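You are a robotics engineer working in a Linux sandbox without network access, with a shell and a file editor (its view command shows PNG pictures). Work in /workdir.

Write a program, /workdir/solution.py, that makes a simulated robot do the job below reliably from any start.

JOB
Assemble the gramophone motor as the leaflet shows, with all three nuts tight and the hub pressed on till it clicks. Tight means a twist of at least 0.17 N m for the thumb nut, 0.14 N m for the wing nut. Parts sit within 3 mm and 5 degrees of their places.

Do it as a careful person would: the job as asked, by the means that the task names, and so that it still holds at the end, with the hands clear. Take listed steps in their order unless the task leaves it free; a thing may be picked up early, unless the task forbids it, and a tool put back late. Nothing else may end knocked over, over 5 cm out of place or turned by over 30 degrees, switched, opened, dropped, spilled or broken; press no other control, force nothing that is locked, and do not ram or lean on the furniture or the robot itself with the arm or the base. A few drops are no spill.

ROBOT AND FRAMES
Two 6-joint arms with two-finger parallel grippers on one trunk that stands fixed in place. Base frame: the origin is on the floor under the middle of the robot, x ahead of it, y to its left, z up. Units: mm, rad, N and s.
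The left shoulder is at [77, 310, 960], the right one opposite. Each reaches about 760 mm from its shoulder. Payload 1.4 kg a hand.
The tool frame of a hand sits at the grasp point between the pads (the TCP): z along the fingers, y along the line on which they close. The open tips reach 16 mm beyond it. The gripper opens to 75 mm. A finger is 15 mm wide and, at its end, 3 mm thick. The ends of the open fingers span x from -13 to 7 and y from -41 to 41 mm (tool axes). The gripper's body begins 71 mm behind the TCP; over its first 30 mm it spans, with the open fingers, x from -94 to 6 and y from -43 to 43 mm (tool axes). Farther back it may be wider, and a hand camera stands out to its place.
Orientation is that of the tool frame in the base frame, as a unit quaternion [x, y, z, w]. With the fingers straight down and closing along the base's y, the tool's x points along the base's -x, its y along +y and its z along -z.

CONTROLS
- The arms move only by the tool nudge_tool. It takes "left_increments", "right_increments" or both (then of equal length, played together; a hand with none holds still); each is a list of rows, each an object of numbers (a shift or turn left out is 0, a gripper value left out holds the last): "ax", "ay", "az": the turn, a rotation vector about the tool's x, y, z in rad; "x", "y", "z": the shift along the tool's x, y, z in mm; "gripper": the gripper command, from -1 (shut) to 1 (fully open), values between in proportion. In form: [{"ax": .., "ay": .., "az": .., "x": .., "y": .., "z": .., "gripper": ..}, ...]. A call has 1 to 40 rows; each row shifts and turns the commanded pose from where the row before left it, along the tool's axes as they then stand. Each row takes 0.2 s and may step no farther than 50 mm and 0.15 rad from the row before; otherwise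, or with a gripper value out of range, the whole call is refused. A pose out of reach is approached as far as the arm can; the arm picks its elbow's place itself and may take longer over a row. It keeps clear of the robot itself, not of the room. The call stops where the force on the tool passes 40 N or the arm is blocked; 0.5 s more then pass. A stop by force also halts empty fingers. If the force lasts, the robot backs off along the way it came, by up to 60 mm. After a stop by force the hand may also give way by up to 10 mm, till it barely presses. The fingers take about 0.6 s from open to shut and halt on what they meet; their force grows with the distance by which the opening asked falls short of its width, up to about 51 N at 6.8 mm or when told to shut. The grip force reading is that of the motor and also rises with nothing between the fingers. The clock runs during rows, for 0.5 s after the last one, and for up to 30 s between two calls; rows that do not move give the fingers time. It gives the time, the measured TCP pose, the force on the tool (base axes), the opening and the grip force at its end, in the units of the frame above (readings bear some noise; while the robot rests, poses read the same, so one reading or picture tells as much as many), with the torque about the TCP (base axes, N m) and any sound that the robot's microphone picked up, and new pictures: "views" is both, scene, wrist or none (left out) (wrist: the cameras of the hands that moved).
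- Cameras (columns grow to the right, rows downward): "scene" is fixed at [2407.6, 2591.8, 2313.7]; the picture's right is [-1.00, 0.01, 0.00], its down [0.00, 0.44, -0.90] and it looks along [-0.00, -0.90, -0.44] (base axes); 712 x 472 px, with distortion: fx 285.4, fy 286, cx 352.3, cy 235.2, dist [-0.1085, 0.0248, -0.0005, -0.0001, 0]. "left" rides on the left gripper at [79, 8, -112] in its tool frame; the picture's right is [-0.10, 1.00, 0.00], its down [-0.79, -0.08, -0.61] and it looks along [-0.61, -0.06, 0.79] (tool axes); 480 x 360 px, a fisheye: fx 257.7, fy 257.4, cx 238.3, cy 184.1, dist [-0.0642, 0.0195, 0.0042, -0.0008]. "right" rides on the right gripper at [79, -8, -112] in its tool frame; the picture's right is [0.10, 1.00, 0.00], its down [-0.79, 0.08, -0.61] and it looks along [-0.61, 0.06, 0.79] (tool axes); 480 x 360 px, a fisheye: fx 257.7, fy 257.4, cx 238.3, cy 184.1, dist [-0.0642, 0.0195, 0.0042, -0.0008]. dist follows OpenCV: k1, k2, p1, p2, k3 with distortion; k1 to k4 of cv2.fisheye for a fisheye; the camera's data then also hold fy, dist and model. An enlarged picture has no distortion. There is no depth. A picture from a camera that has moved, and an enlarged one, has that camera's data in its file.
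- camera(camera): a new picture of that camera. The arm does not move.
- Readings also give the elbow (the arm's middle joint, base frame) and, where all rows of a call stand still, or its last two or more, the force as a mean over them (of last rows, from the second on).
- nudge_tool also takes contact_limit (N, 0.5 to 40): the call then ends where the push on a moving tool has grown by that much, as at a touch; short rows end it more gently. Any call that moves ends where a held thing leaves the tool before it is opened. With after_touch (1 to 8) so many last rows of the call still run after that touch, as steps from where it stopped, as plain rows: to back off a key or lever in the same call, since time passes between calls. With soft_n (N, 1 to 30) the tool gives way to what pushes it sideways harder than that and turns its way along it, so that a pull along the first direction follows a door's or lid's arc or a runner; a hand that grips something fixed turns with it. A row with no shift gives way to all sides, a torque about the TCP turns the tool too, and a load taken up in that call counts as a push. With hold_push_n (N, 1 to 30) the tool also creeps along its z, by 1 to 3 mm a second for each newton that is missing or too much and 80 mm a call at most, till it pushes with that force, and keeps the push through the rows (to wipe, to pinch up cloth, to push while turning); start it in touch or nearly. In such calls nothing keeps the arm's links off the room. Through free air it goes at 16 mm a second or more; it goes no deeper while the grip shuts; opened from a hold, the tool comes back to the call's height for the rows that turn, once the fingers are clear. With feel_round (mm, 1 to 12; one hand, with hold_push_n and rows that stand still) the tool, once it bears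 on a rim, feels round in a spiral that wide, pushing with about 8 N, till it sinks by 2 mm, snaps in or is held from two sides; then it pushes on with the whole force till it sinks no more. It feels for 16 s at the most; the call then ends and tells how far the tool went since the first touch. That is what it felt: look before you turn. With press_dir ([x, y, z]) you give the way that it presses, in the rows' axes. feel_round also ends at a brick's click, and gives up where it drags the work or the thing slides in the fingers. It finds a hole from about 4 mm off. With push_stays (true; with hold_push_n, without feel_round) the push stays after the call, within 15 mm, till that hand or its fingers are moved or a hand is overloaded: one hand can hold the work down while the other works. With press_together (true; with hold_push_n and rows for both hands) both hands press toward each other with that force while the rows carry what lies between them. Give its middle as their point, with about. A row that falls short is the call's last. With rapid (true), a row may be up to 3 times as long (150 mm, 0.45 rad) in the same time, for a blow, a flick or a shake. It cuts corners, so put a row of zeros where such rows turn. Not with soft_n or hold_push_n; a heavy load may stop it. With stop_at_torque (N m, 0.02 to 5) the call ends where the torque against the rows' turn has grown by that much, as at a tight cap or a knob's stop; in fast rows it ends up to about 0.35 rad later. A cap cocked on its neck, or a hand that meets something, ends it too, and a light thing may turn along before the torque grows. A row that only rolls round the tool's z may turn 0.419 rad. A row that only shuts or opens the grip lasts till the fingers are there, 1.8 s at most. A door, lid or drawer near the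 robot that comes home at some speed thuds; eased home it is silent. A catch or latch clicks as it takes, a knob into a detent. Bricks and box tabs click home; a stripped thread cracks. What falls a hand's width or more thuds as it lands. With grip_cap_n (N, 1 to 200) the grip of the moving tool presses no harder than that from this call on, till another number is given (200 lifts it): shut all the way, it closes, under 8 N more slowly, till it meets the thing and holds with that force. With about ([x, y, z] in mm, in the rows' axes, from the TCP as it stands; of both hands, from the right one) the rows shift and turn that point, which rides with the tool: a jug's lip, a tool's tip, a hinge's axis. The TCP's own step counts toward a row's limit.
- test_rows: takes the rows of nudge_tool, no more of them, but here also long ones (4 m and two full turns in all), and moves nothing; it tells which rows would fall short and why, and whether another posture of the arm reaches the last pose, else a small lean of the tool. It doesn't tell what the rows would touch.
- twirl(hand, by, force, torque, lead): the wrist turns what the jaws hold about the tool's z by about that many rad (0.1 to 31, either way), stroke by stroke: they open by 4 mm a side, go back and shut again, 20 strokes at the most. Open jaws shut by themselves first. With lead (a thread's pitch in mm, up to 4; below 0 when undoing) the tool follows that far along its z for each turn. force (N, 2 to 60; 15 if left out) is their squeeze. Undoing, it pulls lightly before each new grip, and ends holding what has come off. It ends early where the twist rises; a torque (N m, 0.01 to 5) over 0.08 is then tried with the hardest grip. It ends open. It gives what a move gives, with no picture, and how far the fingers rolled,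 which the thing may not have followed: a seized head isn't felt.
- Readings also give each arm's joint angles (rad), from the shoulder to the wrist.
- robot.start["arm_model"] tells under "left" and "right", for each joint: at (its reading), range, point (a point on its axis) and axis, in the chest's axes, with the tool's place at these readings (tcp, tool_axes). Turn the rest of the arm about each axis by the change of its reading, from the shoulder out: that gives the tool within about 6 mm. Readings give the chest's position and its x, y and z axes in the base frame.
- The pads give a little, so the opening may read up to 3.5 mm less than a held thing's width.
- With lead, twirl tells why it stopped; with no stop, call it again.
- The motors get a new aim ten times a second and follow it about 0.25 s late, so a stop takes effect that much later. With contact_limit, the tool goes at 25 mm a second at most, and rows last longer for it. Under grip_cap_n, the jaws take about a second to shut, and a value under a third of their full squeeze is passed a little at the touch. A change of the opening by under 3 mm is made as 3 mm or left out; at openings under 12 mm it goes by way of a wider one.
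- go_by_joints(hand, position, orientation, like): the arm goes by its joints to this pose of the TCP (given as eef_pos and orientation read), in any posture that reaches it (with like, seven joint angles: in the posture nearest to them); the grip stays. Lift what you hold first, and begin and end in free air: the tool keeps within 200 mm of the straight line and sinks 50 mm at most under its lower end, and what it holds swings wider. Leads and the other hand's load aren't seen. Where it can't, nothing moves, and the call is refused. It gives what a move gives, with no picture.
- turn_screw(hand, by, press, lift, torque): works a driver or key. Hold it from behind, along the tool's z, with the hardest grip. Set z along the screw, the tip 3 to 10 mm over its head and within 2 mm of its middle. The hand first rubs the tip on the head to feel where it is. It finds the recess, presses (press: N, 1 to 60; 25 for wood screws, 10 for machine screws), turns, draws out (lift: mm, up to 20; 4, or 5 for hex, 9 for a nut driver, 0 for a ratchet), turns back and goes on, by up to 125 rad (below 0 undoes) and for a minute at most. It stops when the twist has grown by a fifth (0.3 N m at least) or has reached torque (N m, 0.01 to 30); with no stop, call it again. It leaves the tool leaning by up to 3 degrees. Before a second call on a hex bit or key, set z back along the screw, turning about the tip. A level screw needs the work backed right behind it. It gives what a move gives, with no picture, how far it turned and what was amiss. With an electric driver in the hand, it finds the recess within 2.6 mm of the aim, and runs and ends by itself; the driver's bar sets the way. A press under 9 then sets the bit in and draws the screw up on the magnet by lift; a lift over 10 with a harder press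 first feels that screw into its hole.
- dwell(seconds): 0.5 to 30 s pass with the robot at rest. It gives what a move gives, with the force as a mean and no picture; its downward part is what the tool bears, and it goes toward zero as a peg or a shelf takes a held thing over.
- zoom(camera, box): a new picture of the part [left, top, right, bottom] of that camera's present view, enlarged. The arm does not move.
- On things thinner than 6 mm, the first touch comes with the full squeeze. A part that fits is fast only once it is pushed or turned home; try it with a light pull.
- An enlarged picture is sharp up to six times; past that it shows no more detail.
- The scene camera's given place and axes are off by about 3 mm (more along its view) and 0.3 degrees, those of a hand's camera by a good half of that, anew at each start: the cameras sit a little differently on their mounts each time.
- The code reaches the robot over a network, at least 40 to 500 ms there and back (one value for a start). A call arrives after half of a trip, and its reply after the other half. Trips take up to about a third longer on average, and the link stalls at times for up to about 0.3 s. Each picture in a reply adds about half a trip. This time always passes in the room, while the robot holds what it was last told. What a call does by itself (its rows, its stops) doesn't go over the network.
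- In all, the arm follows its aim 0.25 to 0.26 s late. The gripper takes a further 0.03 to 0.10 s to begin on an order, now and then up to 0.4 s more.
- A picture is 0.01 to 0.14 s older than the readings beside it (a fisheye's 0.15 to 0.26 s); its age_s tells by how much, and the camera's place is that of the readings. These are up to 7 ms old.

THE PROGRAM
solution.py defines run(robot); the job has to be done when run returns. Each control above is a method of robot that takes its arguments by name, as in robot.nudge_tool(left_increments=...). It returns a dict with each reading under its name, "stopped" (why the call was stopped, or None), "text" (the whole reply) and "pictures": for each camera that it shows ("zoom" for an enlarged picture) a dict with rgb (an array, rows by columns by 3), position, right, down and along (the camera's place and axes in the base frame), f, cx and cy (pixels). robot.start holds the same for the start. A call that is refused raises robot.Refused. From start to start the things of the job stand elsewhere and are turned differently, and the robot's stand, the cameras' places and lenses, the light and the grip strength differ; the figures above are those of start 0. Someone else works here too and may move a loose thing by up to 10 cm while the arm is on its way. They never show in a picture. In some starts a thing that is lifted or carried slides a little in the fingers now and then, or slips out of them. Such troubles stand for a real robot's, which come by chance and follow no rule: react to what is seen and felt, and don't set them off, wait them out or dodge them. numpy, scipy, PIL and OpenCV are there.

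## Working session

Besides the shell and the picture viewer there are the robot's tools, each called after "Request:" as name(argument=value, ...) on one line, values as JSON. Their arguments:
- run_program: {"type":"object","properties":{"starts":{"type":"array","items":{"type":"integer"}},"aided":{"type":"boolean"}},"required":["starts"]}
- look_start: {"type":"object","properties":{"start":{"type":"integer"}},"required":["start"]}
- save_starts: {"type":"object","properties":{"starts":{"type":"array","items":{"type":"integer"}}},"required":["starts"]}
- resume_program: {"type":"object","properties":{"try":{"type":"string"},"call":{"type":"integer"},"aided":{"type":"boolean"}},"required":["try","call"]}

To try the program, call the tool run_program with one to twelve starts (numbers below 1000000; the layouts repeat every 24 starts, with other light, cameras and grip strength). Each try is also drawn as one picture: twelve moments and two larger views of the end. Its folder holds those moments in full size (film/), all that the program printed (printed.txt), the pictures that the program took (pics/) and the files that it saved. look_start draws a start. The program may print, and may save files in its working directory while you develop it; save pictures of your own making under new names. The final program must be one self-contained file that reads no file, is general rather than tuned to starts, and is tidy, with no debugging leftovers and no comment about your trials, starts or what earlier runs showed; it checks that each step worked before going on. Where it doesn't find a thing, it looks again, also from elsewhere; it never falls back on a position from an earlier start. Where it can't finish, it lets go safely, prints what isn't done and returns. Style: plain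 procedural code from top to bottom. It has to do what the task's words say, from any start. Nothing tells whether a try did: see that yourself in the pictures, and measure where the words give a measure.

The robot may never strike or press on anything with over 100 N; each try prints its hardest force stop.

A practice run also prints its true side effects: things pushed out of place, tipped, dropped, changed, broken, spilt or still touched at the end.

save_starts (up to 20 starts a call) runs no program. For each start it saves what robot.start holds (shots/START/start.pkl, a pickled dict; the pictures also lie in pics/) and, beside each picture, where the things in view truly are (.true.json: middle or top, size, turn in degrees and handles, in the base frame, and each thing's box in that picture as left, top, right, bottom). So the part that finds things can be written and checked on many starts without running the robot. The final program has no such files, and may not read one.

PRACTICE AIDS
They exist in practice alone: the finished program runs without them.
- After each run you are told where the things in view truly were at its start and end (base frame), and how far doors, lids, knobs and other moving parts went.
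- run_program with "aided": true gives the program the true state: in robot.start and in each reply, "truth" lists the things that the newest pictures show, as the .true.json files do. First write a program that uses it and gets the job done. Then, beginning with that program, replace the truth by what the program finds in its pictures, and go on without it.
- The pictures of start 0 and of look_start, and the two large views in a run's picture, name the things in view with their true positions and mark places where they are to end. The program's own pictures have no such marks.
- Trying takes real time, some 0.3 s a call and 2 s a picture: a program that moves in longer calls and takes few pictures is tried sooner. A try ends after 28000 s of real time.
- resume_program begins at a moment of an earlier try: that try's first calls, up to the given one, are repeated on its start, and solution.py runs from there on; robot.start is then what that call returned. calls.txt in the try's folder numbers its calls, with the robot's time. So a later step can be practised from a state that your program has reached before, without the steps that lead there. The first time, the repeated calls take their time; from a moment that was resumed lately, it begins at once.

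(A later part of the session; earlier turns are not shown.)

```bash
cd /workdir && wc -l src/*.py && cat mk.sh && cat src/10_math.py src/20_solids.py
```

```text
   139 src/10_math.py
   193 src/20_solids.py
   191 src/25_things.py
   209 src/30_vision.py
   407 src/40_arm.py
    99 src/50_survey.py
   263 src/55_finding.py
   292 src/60_grips.py
   289 src/70_handling.py
    77 src/75_fastening.py
   103 src/80_job.py
    95 src/base0.py
   194 src/devhook.py
   149 src/eng0.py
    21 src/exp1.py
    31 src/exp10.py
    13 src/exp11.py
    18 src/exp12.py
    21 src/exp13.py
    36 src/exp14.py
    32 src/exp15.py
    41 src/exp16.py
    32 src/exp17.py
    52 src/exp18.py
    26 src/exp19.py
    28 src/exp2.py
    15 src/exp20.py
    22 src/exp21.py
    18 src/exp22.py
    28 src/exp3.py
    32 src/exp4.py
    21 src/exp5.py
    58 src/exp6.py
    28 src/exp7.py
    17 src/exp8.py
    20 src/exp9.py
     1 src/first.py
     1 src/full.py
  3312 total
#!/bin/bash
# ./mk.sh            final build;  ./mk.sh expN [state.pkl]   dev build
cd /workdir
cat src/[1-8][0-9]_*.py > solution.py
if [ -n "$1" ]; then
  cat src/devhook.py >> solution.py
  if [ -n "$2" ]; then python3 -c "
import base64,zlib,sys
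print('STATE=',repr(base64.b64encode(zlib.compress(open('$2','rb').read(),9)).decode()))" >> solution.py; fi
  cat src/$1.py >> solution.py
fi
python3 -m py_compile solution.py && wc -l solution.py
"""Assembles the gramophone motor. Lengths are in mm, angles in rad, poses are 4x4 matrices."""
from functools import lru_cache
from itertools import islice, product
from types import SimpleNamespace

import cv2
import numpy as np
from scipy.spatial import ConvexHull
from scipy.spatial.transform import Rotation

job = SimpleNamespace()     # what is known while the job runs; filled in by run()


# ---------------------------------------------------------------- poses

UP = np.array([0.0, 0.0, 1.0])
DEG = np.pi / 180


def unit(v):
    v = np.asarray(v, float)
    return v / (np.linalg.norm(v, axis=-1, keepdims=True) + 1e-12)


def rot(v):
    return cv2.Rodrigues(np.asarray(v, float))[0]


def rotvec(R):
    return Rotation.from_matrix(R).as_rotvec()


def pose(R=np.eye(3), p=(0, 0, 0)):
    T = np.eye(4)
    T[:3, :3], T[:3, 3] = R, p
    return T


def shift(x, y, z):
    return pose(p=(x, y, z))


def spin(angle):
    return pose(rot([0, 0, angle]))


def inv(T):
    return pose(T[:3, :3].T, -T[:3, :3].T @ T[:3, 3])


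def apply(T, points):
    return np.asarray(points, float) @ T[:3, :3].T + T[:3, 3]


def twist(x, pivot=np.zeros(3)):
    """The motion that turns by x[3:] about the pivot and shifts by x[:3]."""
    R = rot(x[3:])
    return pose(R, pivot + x[:3] - R @ pivot)


def untwist(T, pivot=np.zeros(3)):
    return np.r_[apply(T, pivot) - pivot, rotvec(T[:3, :3])]


def turn_onto(a, b):
    """The least rotation that takes direction a to direction b."""
    a, b = unit(a), unit(b)
    axis = np.cross(a, b)
    if np.linalg.norm(axis) < 1e-9:
        axis = np.cross(a, [0.6, 0.8, 0.0])
    return rot(unit(axis) * np.arccos(np.clip(a @ b, -1, 1)))


def turned(T, R, pivot):
    return pose(R, pivot - R @ pivot) @ T


def angle_between(a, b):
    return np.arccos(np.clip(unit(a) @ unit(b), -1, 1))


def heading(T):
    return np.arctan2(T[1, 0], T[0, 0])


def wrap(angle, period=2 * np.pi):
    return (angle + period / 2) % period - period / 2


def downward(yaw, lean):
    """Fingers down with the camera behind them, facing yaw, the tips leaning forward by lean."""
    return rot([0, 0, yaw]) @ rot([0, -lean, 0]) @ np.diag([-1.0, 1.0, -1.0])


# ---------------------------------------------------------------- the arms' geometry

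HANDS = {'left': 1.0, 'right': -1.0}
WRIST = np.array([-44.0, 0.0, -166.3])
UPPER_ARM, FOREARM, WRIST_LINK, ELBOW_BEND = 264.0, 252.2, 74.0, 0.2401
JOINT_LOW = np.array([-2.583, -1.536, ELBOW_BEND + 0.1, -1.536, 0.035, -2.059])
JOINT_HIGH = np.array([3.019, 2.059, 3.054, 1.536, 3.107, 2.059])


def shoulder(hand):
    return np.array([60.0, 300.0 * HANDS[hand], 960.0])


def forward(hand, q):
    """The tool's pose at six joint angles."""
    side = HANDS[hand]
    a, b, c = q[1], q[1] + q[2] - ELBOW_BEND, q[1] + q[2] + q[3]
    out = 20 + UPPER_ARM * np.sin(a) + FOREARM * np.sin(b) + WRIST_LINK * np.sin(c)
    up = UPPER_ARM * np.cos(a) + FOREARM * np.cos(b) + WRIST_LINK * np.cos(c)
    swing = rot([0, 0, -side * q[0]])
    R = swing @ rot([0, c, 0]) @ rot([side * (np.pi / 2 - q[4]), 0, 0]) @ rot([0, 0, -side * q[5]])
    return pose(R, shoulder(hand) + swing @ [out, 0, up] - R @ WRIST)


def backward(hand, T):
    """The six joint angles for a pose of the tool; the elbow is straight if that is too far."""
    side = HANDS[hand]
    w = apply(T, WRIST) - shoulder(hand)
    swing = np.arctan2(w[1], w[0])
    R = rot([0, 0, -swing]) @ T[:3, :3]
    c = np.arctan2(R[0, 2], R[2, 2]) % (2 * np.pi)
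    out = np.hypot(w[0], w[1]) - 20 - WRIST_LINK * np.sin(c)
    up = w[2] - WRIST_LINK * np.cos(c)
    cosine = min((out ** 2 + up ** 2 - UPPER_ARM ** 2 - FOREARM ** 2) / (2 * UPPER_ARM * FOREARM), 1.0)
    bend = np.arccos(cosine)
    a = np.arctan2(out, up) - np.arctan2(FOREARM * np.sin(bend), UPPER_ARM + FOREARM * cosine)
    return np.array([-side * swing, a, bend + ELBOW_BEND, c - a - bend - ELBOW_BEND,
                     np.pi / 2 + side * np.arcsin(np.clip(R[1, 2], -1, 1)),
                     -side * np.arctan2(R[1, 0], R[1, 1])])


def within_limits(hand, T):
    return forward(hand, np.clip(backward(hand, T), JOINT_LOW + 0.01, JOINT_HIGH - 0.01))


# ---------------------------------------------------------------- solids
# A solid holds samples of its visible edges, the rods and convex hulls that hide things behind
# them, and convex lumps that stand for its bulk.

SAMPLE = 0.5
POINT, ALONG, FACE_A, FACE_B, BRIGHT = (slice(i, i + 3) for i in range(0, 15, 3))
LIMB, CREASE, TOOTH = 15, 16, 17


def solid():
    return SimpleNamespace(edges=np.zeros((0, 18)), rods=np.zeros((0, 5)), hulls=[], lumps=[], inset=0.25)


def add_edge(m, points, along, face_a, face_b, bright=(0, 0, 0), limb=0.0, crease=1.0, tooth=0.0):
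    """bright points to the edge's brighter side; limb is the radius of a round flank; crease is the
    edge's weight where both of its faces show; tooth is the angle from one tooth to the next."""
    rows = np.zeros((len(points), 18))
    for columns, value in ((POINT, points), (ALONG, along), (FACE_A, face_a), (FACE_B, face_b),
                           (BRIGHT, bright), (LIMB, limb), (CREASE, crease), (TOOTH, tooth)):
        rows[:, columns] = value
    m.edges = np.vstack([m.edges, rows])


def steps_along(length):
    count = max(1, int(length / SAMPLE))
    return (np.arange(count) + 0.5) / count


def add_line(m, a, b, face_a, face_b, **kind):
    a, b = np.asarray(a, float), np.asarray(b, float)
    points = a + np.outer(steps_along(np.linalg.norm(b - a)), b - a)
    add_edge(m, points, unit(b - a), face_a, face_b, **kind)


def spokes(angles):
    return np.c_[np.cos(angles), np.sin(angles), np.zeros(len(angles))]


def add_ring(m, centre, radius, face_a, face_b, hole=False):
    """The faces' normals are given as (outward, upward)."""
    out = spokes(2 * np.pi * steps_along(2 * np.pi * radius))
    add_edge(m, centre + radius * out, np.cross(UP, out), face_a[0] * out + face_a[1] * UP,
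             face_b[0] * out + face_b[1] * UP, bright=out * hole)


def add_bore(m, x, y, z, radius, facing=1):
    add_ring(m, (x, y, z), radius, (0, facing), (0, facing), hole=True)


def add_rod(m, x, y, radius, z0, z1, top_radius=None):
    top_radius = top_radius or radius
    m.rods = np.vstack([m.rods, (x, y, min(radius, top_radius), z0, z1)])
    out = spokes(np.arange(20) * np.pi / 10)
    m.lumps.append(np.vstack([(x, y, z0) + radius * out, (x, y, z1) + top_radius * out]))


def add_lathe(m, profile, x=0.0, y=0.0):
    """A turned piece; its profile of (radius, height) runs from below up. Inner corners get a ring."""
    profile = np.array(profile, float)
    normals = unit(np.diff(profile, axis=0)[:, ::-1] * [1, -1])
    for (radius, z), before, after in zip(profile[1:], normals, normals[1:]):
        add_ring(m, (x, y, z), radius, before, after)
    for (r0, z0), (r1, z1) in zip(profile, profile[1:]):
        if z1 > z0:
            add_rod(m, x, y, r0, z0, z1, r1)
            t = steps_along(z1 - z0)
            for side in (1, -1):
                add_edge(m, (x, y, z0) + np.outer(t * (z1 - z0), UP), UP, 0, 0,
                         limb=side * (r0 + t * (r1 - r0)))


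def add_post(m, x, y, radius, z0, z1, point, tip_radius):
    add_lathe(m, [(radius, z0), (radius, z1 - point), (tip_radius, z1), (0, z1)], x, y)


def add_hull(m, corners):
    corners = np.asarray(corners, float)
    m.hulls.append(np.unique(ConvexHull(corners).equations.round(4), axis=0))
    m.lumps.append(corners)


def add_prism(m, base, rise, dark=False, skip=(), **kind):
    """A convex polygon drawn out along rise; the sides listed in skip get no edges."""
    base, rise = np.asarray(base, float), np.asarray(rise, float)
    add_hull(m, np.vstack([base, base + rise]))
    up, following = unit(rise), np.roll(base, -1, 0)
    outs = unit(np.cross(following - base, up))
    outs *= np.sign(((base - base.mean(0)) * outs).sum(1))[:, None]
    for i, (a, b, out) in enumerate(zip(base, following, outs)):
        if i in skip:
            continue
        lines = [(a, b, -up), (a + rise, b + rise, up)]
        if (i - 1) % len(base) not in skip:
            lines.append((a, a + rise, outs[i - 1]))
        for start, end, face in lines:
            add_line(m, start, end, out, face, bright=(out + face) * dark, **kind)


def oblong(x0, x1, y0, y1, z):
    return np.array([(x0, y0, z), (x1, y0, z), (x1, y1, z), (x0, y1, z)], float)


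def add_box(m, x0, x1, y0, y1, z0, z1, **kind):
    add_prism(m, oblong(x0, x1, y0, y1, z0), (0, 0, z1 - z0), **kind)


def add_gear(m, count, tooth, z0, z1, uprights=False):
    """tooth lists the corners of one tooth as (fraction of the pitch, radius)."""
    radii = [radius for _, radius in tooth]
    add_rod(m, 0, 0, max(radii), z0, z1)
    m.rods[-1, 2] = np.mean(radii)
    angles = [(i + part) * 2 * np.pi / count for i in range(count) for part, _ in tooth]
    corners = spokes(angles) * np.tile(radii, count)[:, None]
    outs, pitch = unit(np.cross(np.roll(corners, -1, 0) - corners, UP)), 2 * np.pi / count
    for i, (a, b, out) in enumerate(zip(corners, np.roll(corners, -1, 0), outs)):
        add_line(m, a + z1 * UP, b + z1 * UP, out, UP, tooth=pitch)
        add_line(m, a + z0 * UP, b + z0 * UP, out, -UP, tooth=pitch)
        if uprights and radii[i % len(tooth)] == max(radii):
            add_line(m, a + z0 * UP, a + z1 * UP, out, outs[i - 1], crease=0.3, tooth=pitch)


def spur(root, tip):
    return [(-0.4, root), (-0.1, tip), (0.1, tip), (0.4, root)]


def moved_edges(edges, T):
    edges = edges.copy()
    edges[:, :15] = (edges[:, :15].reshape(-1, 3) @ T[:3, :3].T).reshape(-1, 15)
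    edges[:, POINT] += T[:3, 3]
    return edges


def tooth_phases(edges, count):
    """The edges with their teeth turned on by even shares of a pitch."""
    plain, teeth = edges[edges[:, TOOTH] == 0], edges[edges[:, TOOTH] > 0]
    if len(teeth) == 0:
        return [edges]
    return [np.vstack([plain, moved_edges(teeth, spin(teeth[0, TOOTH] * (i / count - 0.5)))]) for i in range(count)]


def joined(pieces):
    """One solid from upright (solid, pose) pieces; how their teeth are turned counts as unknown."""
    whole = solid()
    for m, T in pieces:
        whole.edges = np.vstack([whole.edges, moved_edges(m.edges[m.edges[:, TOOTH] == 0], T)])
        for x, y, radius, z0, z1 in m.rods:
            x, y, lift = apply(T, (x, y, 0))
            whole.rods = np.vstack([whole.rods, (x, y, radius, z0 + lift, z1 + lift)])
        whole.hulls += [planes @ inv(T) for planes in m.hulls]
        whole.lumps += [apply(T, corners) for corners in m.lumps]
    return whole


def corners_of(m):
    return np.vstack(m.lumps)


def middle_of(m, T):
    corners = corners_of(m)
    return apply(T, (corners.min(0) + corners.max(0)) / 2)


def size_of(m):
    return np.linalg.norm(np.ptp(corners_of(m), axis=0))


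def swollen(m, by):
    """The solid, hiding a little more than it does."""
    return SimpleNamespace(**{**vars(m), 'inset': -by})


def hidden(m, eye, points):
    """Which of the points the solid hides from the eye; all in the solid's frame."""
    rays, inset = eye - points, m.inset
    x, y, radius, z0, z1 = m.rods.T
    px, py = points[:, :1] - x, points[:, 1:2] - y
    a = (rays[:, :2] ** 2).sum(1)[:, None] + 1e-9
    b = px * rays[:, :1] + py * rays[:, 1:2]
    square = b * b - a * (px * px + py * py - (radius - inset) ** 2)
    root = np.sqrt(np.maximum(square, 0))
    low = (z0 + inset / 2 - points[:, 2:]) / (rays[:, 2:] + 1e-9)
    high = (z1 - inset / 2 - points[:, 2:]) / (rays[:, 2:] + 1e-9)
    enter = np.maximum(np.maximum((-b - root) / a, np.minimum(low, high)), 0)
    leave = np.minimum(np.minimum((-b + root) / a, np.maximum(low, high)), 1)
    covered = ((square > 0) & (enter < leave)).any(1)
    for planes in m.hulls:
        rate = rays @ planes[:, :3].T + 1e-9
        t = -(points @ planes[:, :3].T + planes[:, 3] + inset) / rate
        enter = np.maximum(np.where(rate < 0, t, 0).max(1), 0)
        covered |= enter < np.minimum(np.where(rate > 0, t, 1).min(1), 1)
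    return covered
```

```bash
cd /workdir && cat src/25_things.py src/30_vision.py
```

```text
# ---------------------------------------------------------------- the things of the job
# Each stands on z = 0, and a part's origin lies on the axis of its bore. The bed's own frame (x away
# from the robot, y to its left) is the frame in which all the work is planned.

STUD, ARBOR, WHEEL_POST, BUSH, GOVERNOR_POST = 100.0, 50.0, 5.0, -31.0, -59.0     # y on the bed
PLATE_TOP, WASHER_TOP, BRIDGE_LEVEL, BRIDGE_TOP = 16.0, 18.0, 78.0, 86.0          # z on the bed
BRAKE_X, BRAKE_PINS = -31.0, (-46.0, -72.0)
PAWL_PIN, STOP_PIN = (10.9, 23.5), (-5.0, 20.55)
BOARD_TOP, TABLE_TOP = 0.0, -12.0
BOARD = (-140.0, 160.0, -400.0, 400.0)                                            # the board under the bed
PEGS = {'spindle': (40, -75), 'second wheel': (40, 75), 'governor': (40, -5), 'brake': (-35, -65),
        'left pillar': (-40, 60), 'right pillar': (-40, 0)}                       # places on the peg board


def make_bed():
    m = solid()
    add_box(m, -54.6, 54.6, -119.6, 119.6, 0.4, 15.6, dark=True, crease=0)
    label = oblong(-52, -38, 0, 100, PLATE_TOP)
    for a, b in zip(label, np.roll(label, -1, 0)):
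        add_line(m, a, b, UP, UP, bright=unit(np.cross(UP, b - a)))
    add_hull(m, np.vstack([label - 2 * UP, label - UP]))
    for y in (STUD, -STUD):
        add_post(m, 0, y, 3, PLATE_TOP, 103, 1.5, 2)
    for y, washer, radius, top, point, tip in ((ARBOR, 7.95, 4, 105, 1.6, 2.95), (WHEEL_POST, 6.95, 3, 85, 2, 1.2),
                                               (GOVERNOR_POST, 6.35, 2.45, 85, 2, 1)):
        add_lathe(m, [(washer, PLATE_TOP), (washer, WASHER_TOP), (0, WASHER_TOP)], 0, y)
        add_post(m, 0, y, radius, WASHER_TOP, top, point, tip)
    add_lathe(m, [(7.9, PLATE_TOP), (7.9, 36), (0, 36)], 0, BUSH)
    add_bore(m, 0, BUSH, 36, 3.6)
    for y in BRAKE_PINS:
        add_post(m, BRAKE_X, y, 2.25, PLATE_TOP, 25.1, 1.5, 1.4)
    return m


def make_barrel():
    m = solid()
    add_gear(m, 72, spur(34.75, 37), 0, 4)
    add_lathe(m, [(29, 4), (29, 30.7), (0, 30.7)])
    add_lathe(m, [(8.8, 30.7), (8.8, 32), (0, 32)])
    add_bore(m, 0, 0, 32, 4.25)
    add_bore(m, 0, 0, 0, 4.25, facing=-1)
    return m


def make_spindle():
    m = solid()
    add_lathe(m, [(0, 0), (2, 0), (3.45, 2), (3.45, 21.5)])
    add_gear(m, 44, spur(20.9, 22.6), 21.5, 25.3)
    add_lathe(m, [(3.45, 25.3), (3.45, 35)])
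    add_lathe(m, [(8.7, 35), (8.7, 48)])
    add_lathe(m, [(8, 48), (3.45, 48), (3.45, 86.6), (2, 90), (0, 90)])
    return m


def make_second_wheel():
    m = solid()
    add_lathe(m, [(9.9, 0), (9.9, 8)])
    add_lathe(m, [(6.3, 8), (6.3, 36)])
    add_gear(m, 56, spur(27, 28.85), 35.8, 39.75)
    add_lathe(m, [(8.85, 39.75), (8.85, 55.7), (0, 55.7)])
    add_bore(m, 0, 0, 55.9, 3.3)
    return m


def make_governor():
    m = solid()
    add_lathe(m, [(0, 0), (5, 0), (5, 17), (6.7, 17), (6.7, 27), (4.75, 27), (4.75, 50.6)])
    add_rod(m, 0, 0, 13, 37, 47)
    add_lathe(m, [(0, 50.6), (16, 50.6), (16, 58), (0, 58)])
    add_bore(m, 0, 0, 58, 2.55)
    return m


def make_brake():
    m = solid()
    add_box(m, -8.8, 8.8, -18.85, 18.85, 0, 10)
    add_box(m, -5.75, 6.8, -6.8, 6.8, 10, 61)
    add_box(m, 6.8, 14, -4.8, 4.8, 52, 60)
    for y in (-13, 13):
        add_bore(m, 0, y, 10, 2.9)
    return m


def make_pillar():
    m = solid()
    add_lathe(m, [(0, 0.2), (8, 0.2), (8, 61.8), (0, 61.8)])
    add_bore(m, 0, 0, 62, 3.3)
    add_bore(m, 0, 0, 0, 3.3, facing=-1)
    return m


def make_bridge():
    m = solid()
    add_box(m, -20, 20, -116, 116, 0, 8)
    for y, radius in ((STUD, 3.45), (-STUD, 3.45), (ARBOR, 4.45), (WHEEL_POST, 3.5), (BUSH, 4.35), (GOVERNOR_POST, 2.95)):
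        add_bore(m, 0, y, 8, radius)
    add_post(m, *PAWL_PIN, 2.15, 8, 19, 1.1, 1.1)
    add_post(m, *STOP_PIN, 1.5, 8, 15, 1, 0.6)
    return m


def make_thumb_nut():
    m = solid()
    add_lathe(m, [(0, 0), (7, 0), (7, 4.2)])
    add_lathe(m, [(11.7, 4.2), (11.7, 13.8)])
    add_gear(m, 24, [(-0.4, 11.45), (-0.18, 11.93), (0.18, 11.93), (0.4, 11.45)], 4.2, 13.8)
    add_bore(m, 0, 0, 14, 3.35)
    add_bore(m, 0, 0, 0, 3.35, facing=-1)
    return m


def make_ratchet():
    m = solid()
    add_gear(m, 24, [(0, 17.25), (0.2, 20.1)], 0, 8, uprights=True)
    add_bore(m, 0, 0, 8, 4.35)
    add_bore(m, 0, 0, 0, 4.35, facing=-1)
    return m


def make_pawl():
    m = solid()
    add_lathe(m, [(0, 0), (5.45, 0), (5.45, 10), (0, 10)])
    m.edges = m.edges[m.edges[:, 0] < 3.6]
    add_prism(m, [(3.4, -3.7, 0), (20.8, -1.7, 0), (18.7, 3.3, 0), (3.4, 4.45, 0)], (0, 0, 10), skip=(3,))
    add_bore(m, 0, 0, 10, 2.45)
    add_bore(m, 0, 0, 0, 2.45, facing=-1)
    return m


def make_wing_nut():
    m = solid()
    add_lathe(m, [(0, 0), (8, 0), (8, 11.5), (0, 11.5)])
    add_bore(m, 0, 0, 11.5, 4.25)
    add_bore(m, 0, 0, 0, 4.25, facing=-1)
    wing = [(7.7, 2.3), (19.8, 8.4), (20.9, 10), (20.9, 18.7), (18.8, 21), (12.5, 20.5), (7.7, 12)]
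    for side in (1, -1):
        add_prism(m, [(-2, side * y, z) for y, z in wing], (4, 0, 0), skip=(6,))
    return m


def make_hub():
    m = solid()
    add_lathe(m, [(0, 0), (10.8, 0), (10.8, 12.6), (24, 12.6), (24, 20.8), (0, 20.8)])
    add_lathe(m, [(22.2, 20.8), (22.2, 21.8), (0, 21.8)])
    add_lathe(m, [(9, 21.8), (3.5, 21.8), (3.5, 29.5), (1.5, 32), (0, 32)])
    return m


def make_peg_board():
    m = solid()
    add_box(m, -69.6, 69.6, -109.6, 109.6, 0.4, 7.6, crease=0.3)
    m.hulls[0] = m.hulls[0] @ shift(0, 0, 2)
    add_lathe(m, [(11, 8), (11, 24), (0, 24)], *PEGS['spindle'])
    m.lumps.pop()
    for x, y, _ in np.r_[PEGS['spindle'], 0] + 8 * spokes(np.arange(8) * np.pi / 4):
        add_rod(m, x, y, 3, 8, 24)
    for name in ('second wheel', 'governor', 'left pillar', 'right pillar'):
        add_rod(m, *PEGS[name], 2.8, 8, 30)
    return m


def make_bridge_rest():
    m = solid()
    for y in (-80, 80):
        add_box(m, -30, 30, y - 5, y + 5, 0, 10)
    add_box(m, -5, 5, -75, 75, 0, 10)
    return m


def make_leaflet():
    """A sheet that leans back on its foot; its bulk rises in steps."""
    m = solid()
    add_prism(m, [(0, -210, 0), (140, -210, 265), (144, -210, 263), (5, -210, 0)], (0, 420, 0))
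    add_box(m, 3, 193, -210, 210, 0, 2)
    m.lumps = [np.vstack([oblong(x, 193, -210, 210, z) for z in (0, (x + 7) * 265 / 140)]) for x in range(0, 140, 7)]
    return m


def make_board():
    m = solid()
    add_box(m, *BOARD, TABLE_TOP, BOARD_TOP)
    m.hulls[0] = m.hulls[0] @ shift(0, 0, 2)
    return m


def make_unexplored():
    """The room that is left free till the bench has been looked over."""
    m = solid()
    m.lumps = [oblong(*BOARD, 100)] + [oblong(188 + 8 * step, 520, -290, 220, 14 * (step + 1)) for step in range(24)]
    return m

# ---------------------------------------------------------------- fitting solids to pictures

def make_view(rgb, f, centre, camera):
    """A pinhole picture with its colour gradients; camera is the camera's pose."""
    smooth = cv2.GaussianBlur(rgb.astype(np.float32), (0, 0), 1.0)
    gradient = np.dstack([cv2.Sobel(smooth, -1, dx, 1 - dx, scale=0.125) for dx in (1, 0)])
    faint = 1.5 + 2.5 * np.median(np.linalg.norm(gradient, axis=2))
    return SimpleNamespace(rgb=rgb, smooth=smooth, gx=gradient[..., :3].copy(), gy=gradient[..., 3:].copy(),
                           keep=np.ones(rgb.shape[:2], np.float32), faint=faint, f=f,
                           centre=np.array(centre, float), camera=camera, blockers=[])


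def project(view, points):
    q = apply(inv(view.camera), points)
    return view.f * q[..., :2] / np.maximum(q[..., 2:], 1.0) + view.centre


def ray_through(view, pixel):
    flat = (np.asarray(pixel) - view.centre) / view.f
    return unit(flat @ view.camera[:3, :2].T + view.camera[:3, 2])


def on_level(view, pixel, level):
    """Where the line of sight through a pixel comes down to a level."""
    eye, ray = view.camera[:3, 3], ray_through(view, pixel)
    return eye + ray * (level - eye[2]) / np.minimum(ray[..., 2:], -0.01)


def pixel_size(view, point):
    return np.linalg.norm(point - view.camera[:3, 3]) / view.f


def in_sight(view, points, blockers=()):
    pixels = project(view, points)
    seen = ((pixels > 3) & (pixels < np.array(view.rgb.shape[1::-1]) - 4)).all(1)
    seen &= apply(inv(view.camera), points)[:, 2] > 20
    for m, T in list(view.blockers) + list(blockers):
        back, i = inv(T), np.flatnonzero(seen)
        seen[i] = ~hidden(m, apply(back, view.camera[:3, 3]), apply(back, points[i]))
    return seen


def own_outline(m, eye, spacing):
    """The edge samples of a solid that show from the eye, with round flanks moved to their limbs."""
    edges = m.edges[::max(1, int(spacing / SAMPLE))].copy()
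    rays = eye - edges[:, POINT]
    faces = ((rays * edges[:, FACE_A]).sum(1) > 0).astype(int) + ((rays * edges[:, FACE_B]).sum(1) > 0)
    edges[:, CREASE] = np.where(edges[:, LIMB] != 0, 1, np.choose(faces, [0, 1, edges[:, CREASE]]))
    edges, rays = edges[edges[:, CREASE] > 0], rays[edges[:, CREASE] > 0] * [1, 1, 0]
    radius, far = edges[:, LIMB:LIMB + 1], np.linalg.norm(rays, axis=1)[:, None] + 1e-9
    sine = np.minimum(abs(radius) / far, 1)
    edges[:, POINT] += (np.cross(UP, rays) * radius * np.sqrt(1 - sine ** 2) + rays * abs(radius) * sine) / far
    edges = edges[sine[:, 0] < 1]
    return edges[~hidden(m, eye, edges[:, POINT])]


def outline(view, m, T, blockers=(), spacing=3.0):
    """The visible edge samples of a solid at pose T, about spacing pixels apart."""
    size = pixel_size(view, apply(T, m.edges[::20, POINT].mean(0)))
    edges = own_outline(m, apply(inv(T), view.camera[:3, 3]), spacing * size)
    return edges[in_sight(view, apply(T, edges[:, POINT]), blockers)]


def in_picture(view, edges, T):
    """Pixels and normals of edge samples, and how a shift in space moves each along its normal."""
    M = inv(view.camera) @ T
    q, along = apply(M, edges[:, POINT]), edges[:, ALONG] @ M[:3, :3].T
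    tangent = along[:, :2] * q[:, 2:] - q[:, :2] * along[:, 2:]
    normals = unit(tangent[:, ::-1] * [-1, 1])
    slope = np.c_[normals, -(normals * q[:, :2]).sum(1) / q[:, 2]] * view.f / q[:, 2:]
    return view.f * q[:, :2] / q[:, 2:] + view.centre, normals, slope @ view.camera[:3, :3].T


def nearest_edges(view, pixels, normals, brighter, width):
    """For each sample the offset along its normal to the best edge within about width pixels, and
    how clear that edge is, from 0 to 1."""
    reach = int(np.ceil(2.5 * width)) + 1
    steps = np.arange(-reach, reach + 1)
    line = pixels[:, None] + steps[:, None] * normals[:, None]
    grids = [(line + k * normals[:, None, ::-1] * [-1, 1]).astype(np.float32) for k in (-1.0, 1.0)]
    gx, gy = (sum(cv2.remap(g, grid, None, cv2.INTER_LINEAR) for grid in grids) / 2 for g in (view.gx, view.gy))
    across = gx * normals[:, None, :1] + gy * normals[:, None, 1:]
    power = (across ** 2).sum(2)
    clear = power / (power + view.faint ** 2) * (power / ((gx ** 2 + gy ** 2).sum(2) + 1e-6)) ** 4
    clear *= np.where(across.sum(2) * brighter[:, None] < 0, 0.1, 1)
    clear *= cv2.remap(view.keep, line.astype(np.float32), None, cv2.INTER_NEAREST)
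    size = np.sqrt(power)
    a, b, c = size[:, :-2], size[:, 1:-1], size[:, 2:]
    peak = (b > a) & (b >= c)
    offsets = steps[1:-1] + peak * 0.5 * (a - c) / np.minimum(a - 2 * b + c, -1e-6)
    clear = peak * clear[:, 1:-1] * np.exp(-0.5 * (offsets / width) ** 2)
    best = np.arange(len(clear)), clear.argmax(1)
    return offsets[best], clear[best]


def matches(view, edges, T, width):
    pixels, normals, slope = in_picture(view, edges, T)
    brighter = (slope * (edges[:, BRIGHT] @ T[:3, :3].T)).sum(1)
    return (slope, *nearest_edges(view, pixels, normals, brighter, width))


def outline_in_phase(view, m, T, blockers):
    """The outline, with the teeth turned as the picture shows them."""
    phases = tooth_phases(outline(view, m, T, blockers), 8)
    return phases[0] if len(phases) == 1 else max(phases, key=lambda edges: matches(view, edges, T, 1.5)[2].sum())


def fit(views, m, T, spread, pivot=None, blockers=(), search=2.0, prior=None, axes=np.eye(3)):
    """Moves a solid from pose T onto the edges in the pictures, looking about search mm far. spread tells
    how far its shift along the axes and its turn about them, at the pivot, may lie from the prior."""
    prior = T if prior is None else prior
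    middle = apply(prior, corners_of(m).mean(0))
    pivot = middle if pivot is None else np.asarray(pivot, float)
    scaled = np.kron(np.eye(2), axes) / spread
    belief = scaled @ scaled.T
    reaches = search * np.array([1, 1, 0.7, 0.5, 0.35, 0.2, 0.1, 0.1])
    for i, reach in enumerate(reaches):
        if i in (0, 2, 4, 6):
            shown = [outline_in_phase(view, m, T, blockers) for view in views]
        info, pull, found, total = np.zeros((6, 6)), np.zeros(6), 0.0, 0.0
        for view, edges in zip(views, shown):
            if len(edges) == 0:
                continue
            width = np.clip(reach / pixel_size(view, middle), 1.2, 14) if i < 7 else 1.3
            slope, offsets, clear = matches(view, edges, T, width)
            J = np.c_[slope, np.cross(apply(T, edges[:, POINT]) - pivot, slope)]
            weights = clear * edges[:, CREASE] / (width + 0.5) ** 2
            info += J.T @ (J * weights[:, None])
            pull += J.T @ (weights * offsets)
            found, total = found + clear @ edges[:, CREASE], total + edges[:, CREASE].sum()
        step = np.linalg.solve(info + belief, pull - belief @ untwist(T @ inv(prior), pivot))
        T = twist(step, pivot) @ T
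    return SimpleNamespace(pose=T, score=found / (total + 10), found=found, total=total, info=info, pivot=pivot)


def thorough_fit(views, m, T, spread, steps, **options):
    """A fit that is begun again from each of the steps away, as like edges side by side can mislead it."""
    options = {'prior': T, **options}
    best = fit(views, m, T, spread, **options)
    for step in steps:
        for way in (1, -1):
            other = fit(views, m, pose(p=way * np.asarray(step)) @ best.pose, spread, **options)
            if other.score > best.score + 0.005:
                best = other
                break
    return best


def edge_maps(view, shrink):
    """How well an edge of each of twelve directions fits near each pixel of the shrunk picture."""
    small, keep = (cv2.resize(picture, None, fx=1 / shrink, fy=1 / shrink, interpolation=cv2.INTER_AREA)
                   for picture in (view.smooth, view.keep))
    gx, gy = (cv2.Sobel(small, -1, dx, 1 - dx, scale=0.125) for dx in (1, 0))
    whole = (gx ** 2 + gy ** 2).sum(2) + 1e-6
    faint = 5 + 3 * np.sqrt(np.median(whole))
    maps = []
    for angle in np.arange(12) * np.pi / 12:
        power = ((gx * float(np.cos(angle)) + gy * float(np.sin(angle))) ** 2).sum(2)
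        clear = (keep > 0.8) * power / (power + faint ** 2) * (power / whole) ** 4
        maps.append(cv2.GaussianBlur(cv2.dilate(clear, np.ones((3, 3))), (0, 0), 0.8))
    return np.array(maps, np.float32)


def sweep(view, m, poses, reach, grain, blockers=(), rolls=(0,)):
    """Slides the solid over the picture, up to reach mm from each of the poses, in steps of about
    grain mm, and rolls it about the line of sight. Gives the best poses, the very best first."""
    eye, middle = view.camera[:3, 3], middle_of(m, np.eye(4))
    size = pixel_size(view, apply(poses[0], middle))
    shrink = max(1.0, grain / size)
    span = int(reach / size / shrink) + 1
    maps = np.pad(edge_maps(view, shrink), ((0, 0), (span, span + 1), (span, span + 1)))
    windows = np.lib.stride_tricks.sliding_window_view(maps, (2 * span + 1,) * 2, axis=(1, 2))
    results, last = [], np.array(windows.shape[2:0:-1]) - 1
    for unrolled in poses:
        edges = outline(view, m, unrolled, blockers, spacing=2.5 * shrink)
        pitches = edges[:, TOOTH] * np.linalg.norm(edges[:, :2], axis=1)
        phases = tooth_phases(edges[(pitches == 0) | (pitches > 3 * grain)], 3)
        for roll in rolls:
            T = turned(unrolled, rot(roll * unit(apply(unrolled, middle) - eye)), eye)
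            pixels, normals, _ = in_picture(view, np.vstack(phases), T)
            u, v = np.clip(np.round((pixels + 0.5) / shrink - 0.5).astype(int), 0, last).T.reshape(2, len(phases), -1)
            direction = np.round(np.arctan2(normals[:, 1], normals[:, 0]) * 12 / np.pi).astype(int) % 12
            scores = windows[direction.reshape(u.shape), v, u].sum(1).max(0) / (len(phases[0]) + 10)
            results.append((scores.max(), np.unravel_index(scores.argmax(), scores.shape)[::-1], T))
    found = []
    for _, place, T in sorted(results, key=lambda result: -result[0])[:60]:
        here = project(view, apply(T, middle))
        turn = turn_onto(ray_through(view, here), ray_through(view, here + (np.array(place) - span) * shrink))
        found.append(turned(T, turn, eye))
    return found


def without_lines(view, length):
    """The view without its straight edges that are longer than so many pixels, and the pixels of
    the clear edges that are left."""
    dx, dy = ((8 * g).astype(np.int16) for g in (view.gx, view.gy))
    v, u = np.nonzero(cv2.Canny(dx, dy, 6 * view.faint, 12 * view.faint, L2gradient=True))
    gx, gy = view.gx[v, u], view.gy[v, u]
    normals = np.arctan2(2 * (gx * gy).sum(1), (gx * gx - gy * gy).sum(1)) / 2
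    straight = np.zeros(view.keep.shape, np.uint8)
    for angle in np.arange(360) * np.pi / 360:
        i = np.flatnonzero(abs(wrap(normals - angle, np.pi)) < 0.12)
        levels = np.round(u[i] * np.cos(angle) + v[i] * np.sin(angle)).astype(int) + 2000
        votes = np.convolve(np.bincount(levels, minlength=3), [1, 1, 1], 'same')
        i = i[votes[levels] > length * max(abs(np.cos(angle)), abs(np.sin(angle)))]
        straight[v[i], u[i]] = 1
    keep = view.keep * (1 - cv2.dilate(straight, np.ones((7, 7))))
    return SimpleNamespace(**{**vars(view), 'keep': keep}), np.c_[u, v][keep[v, u] > 0]
```

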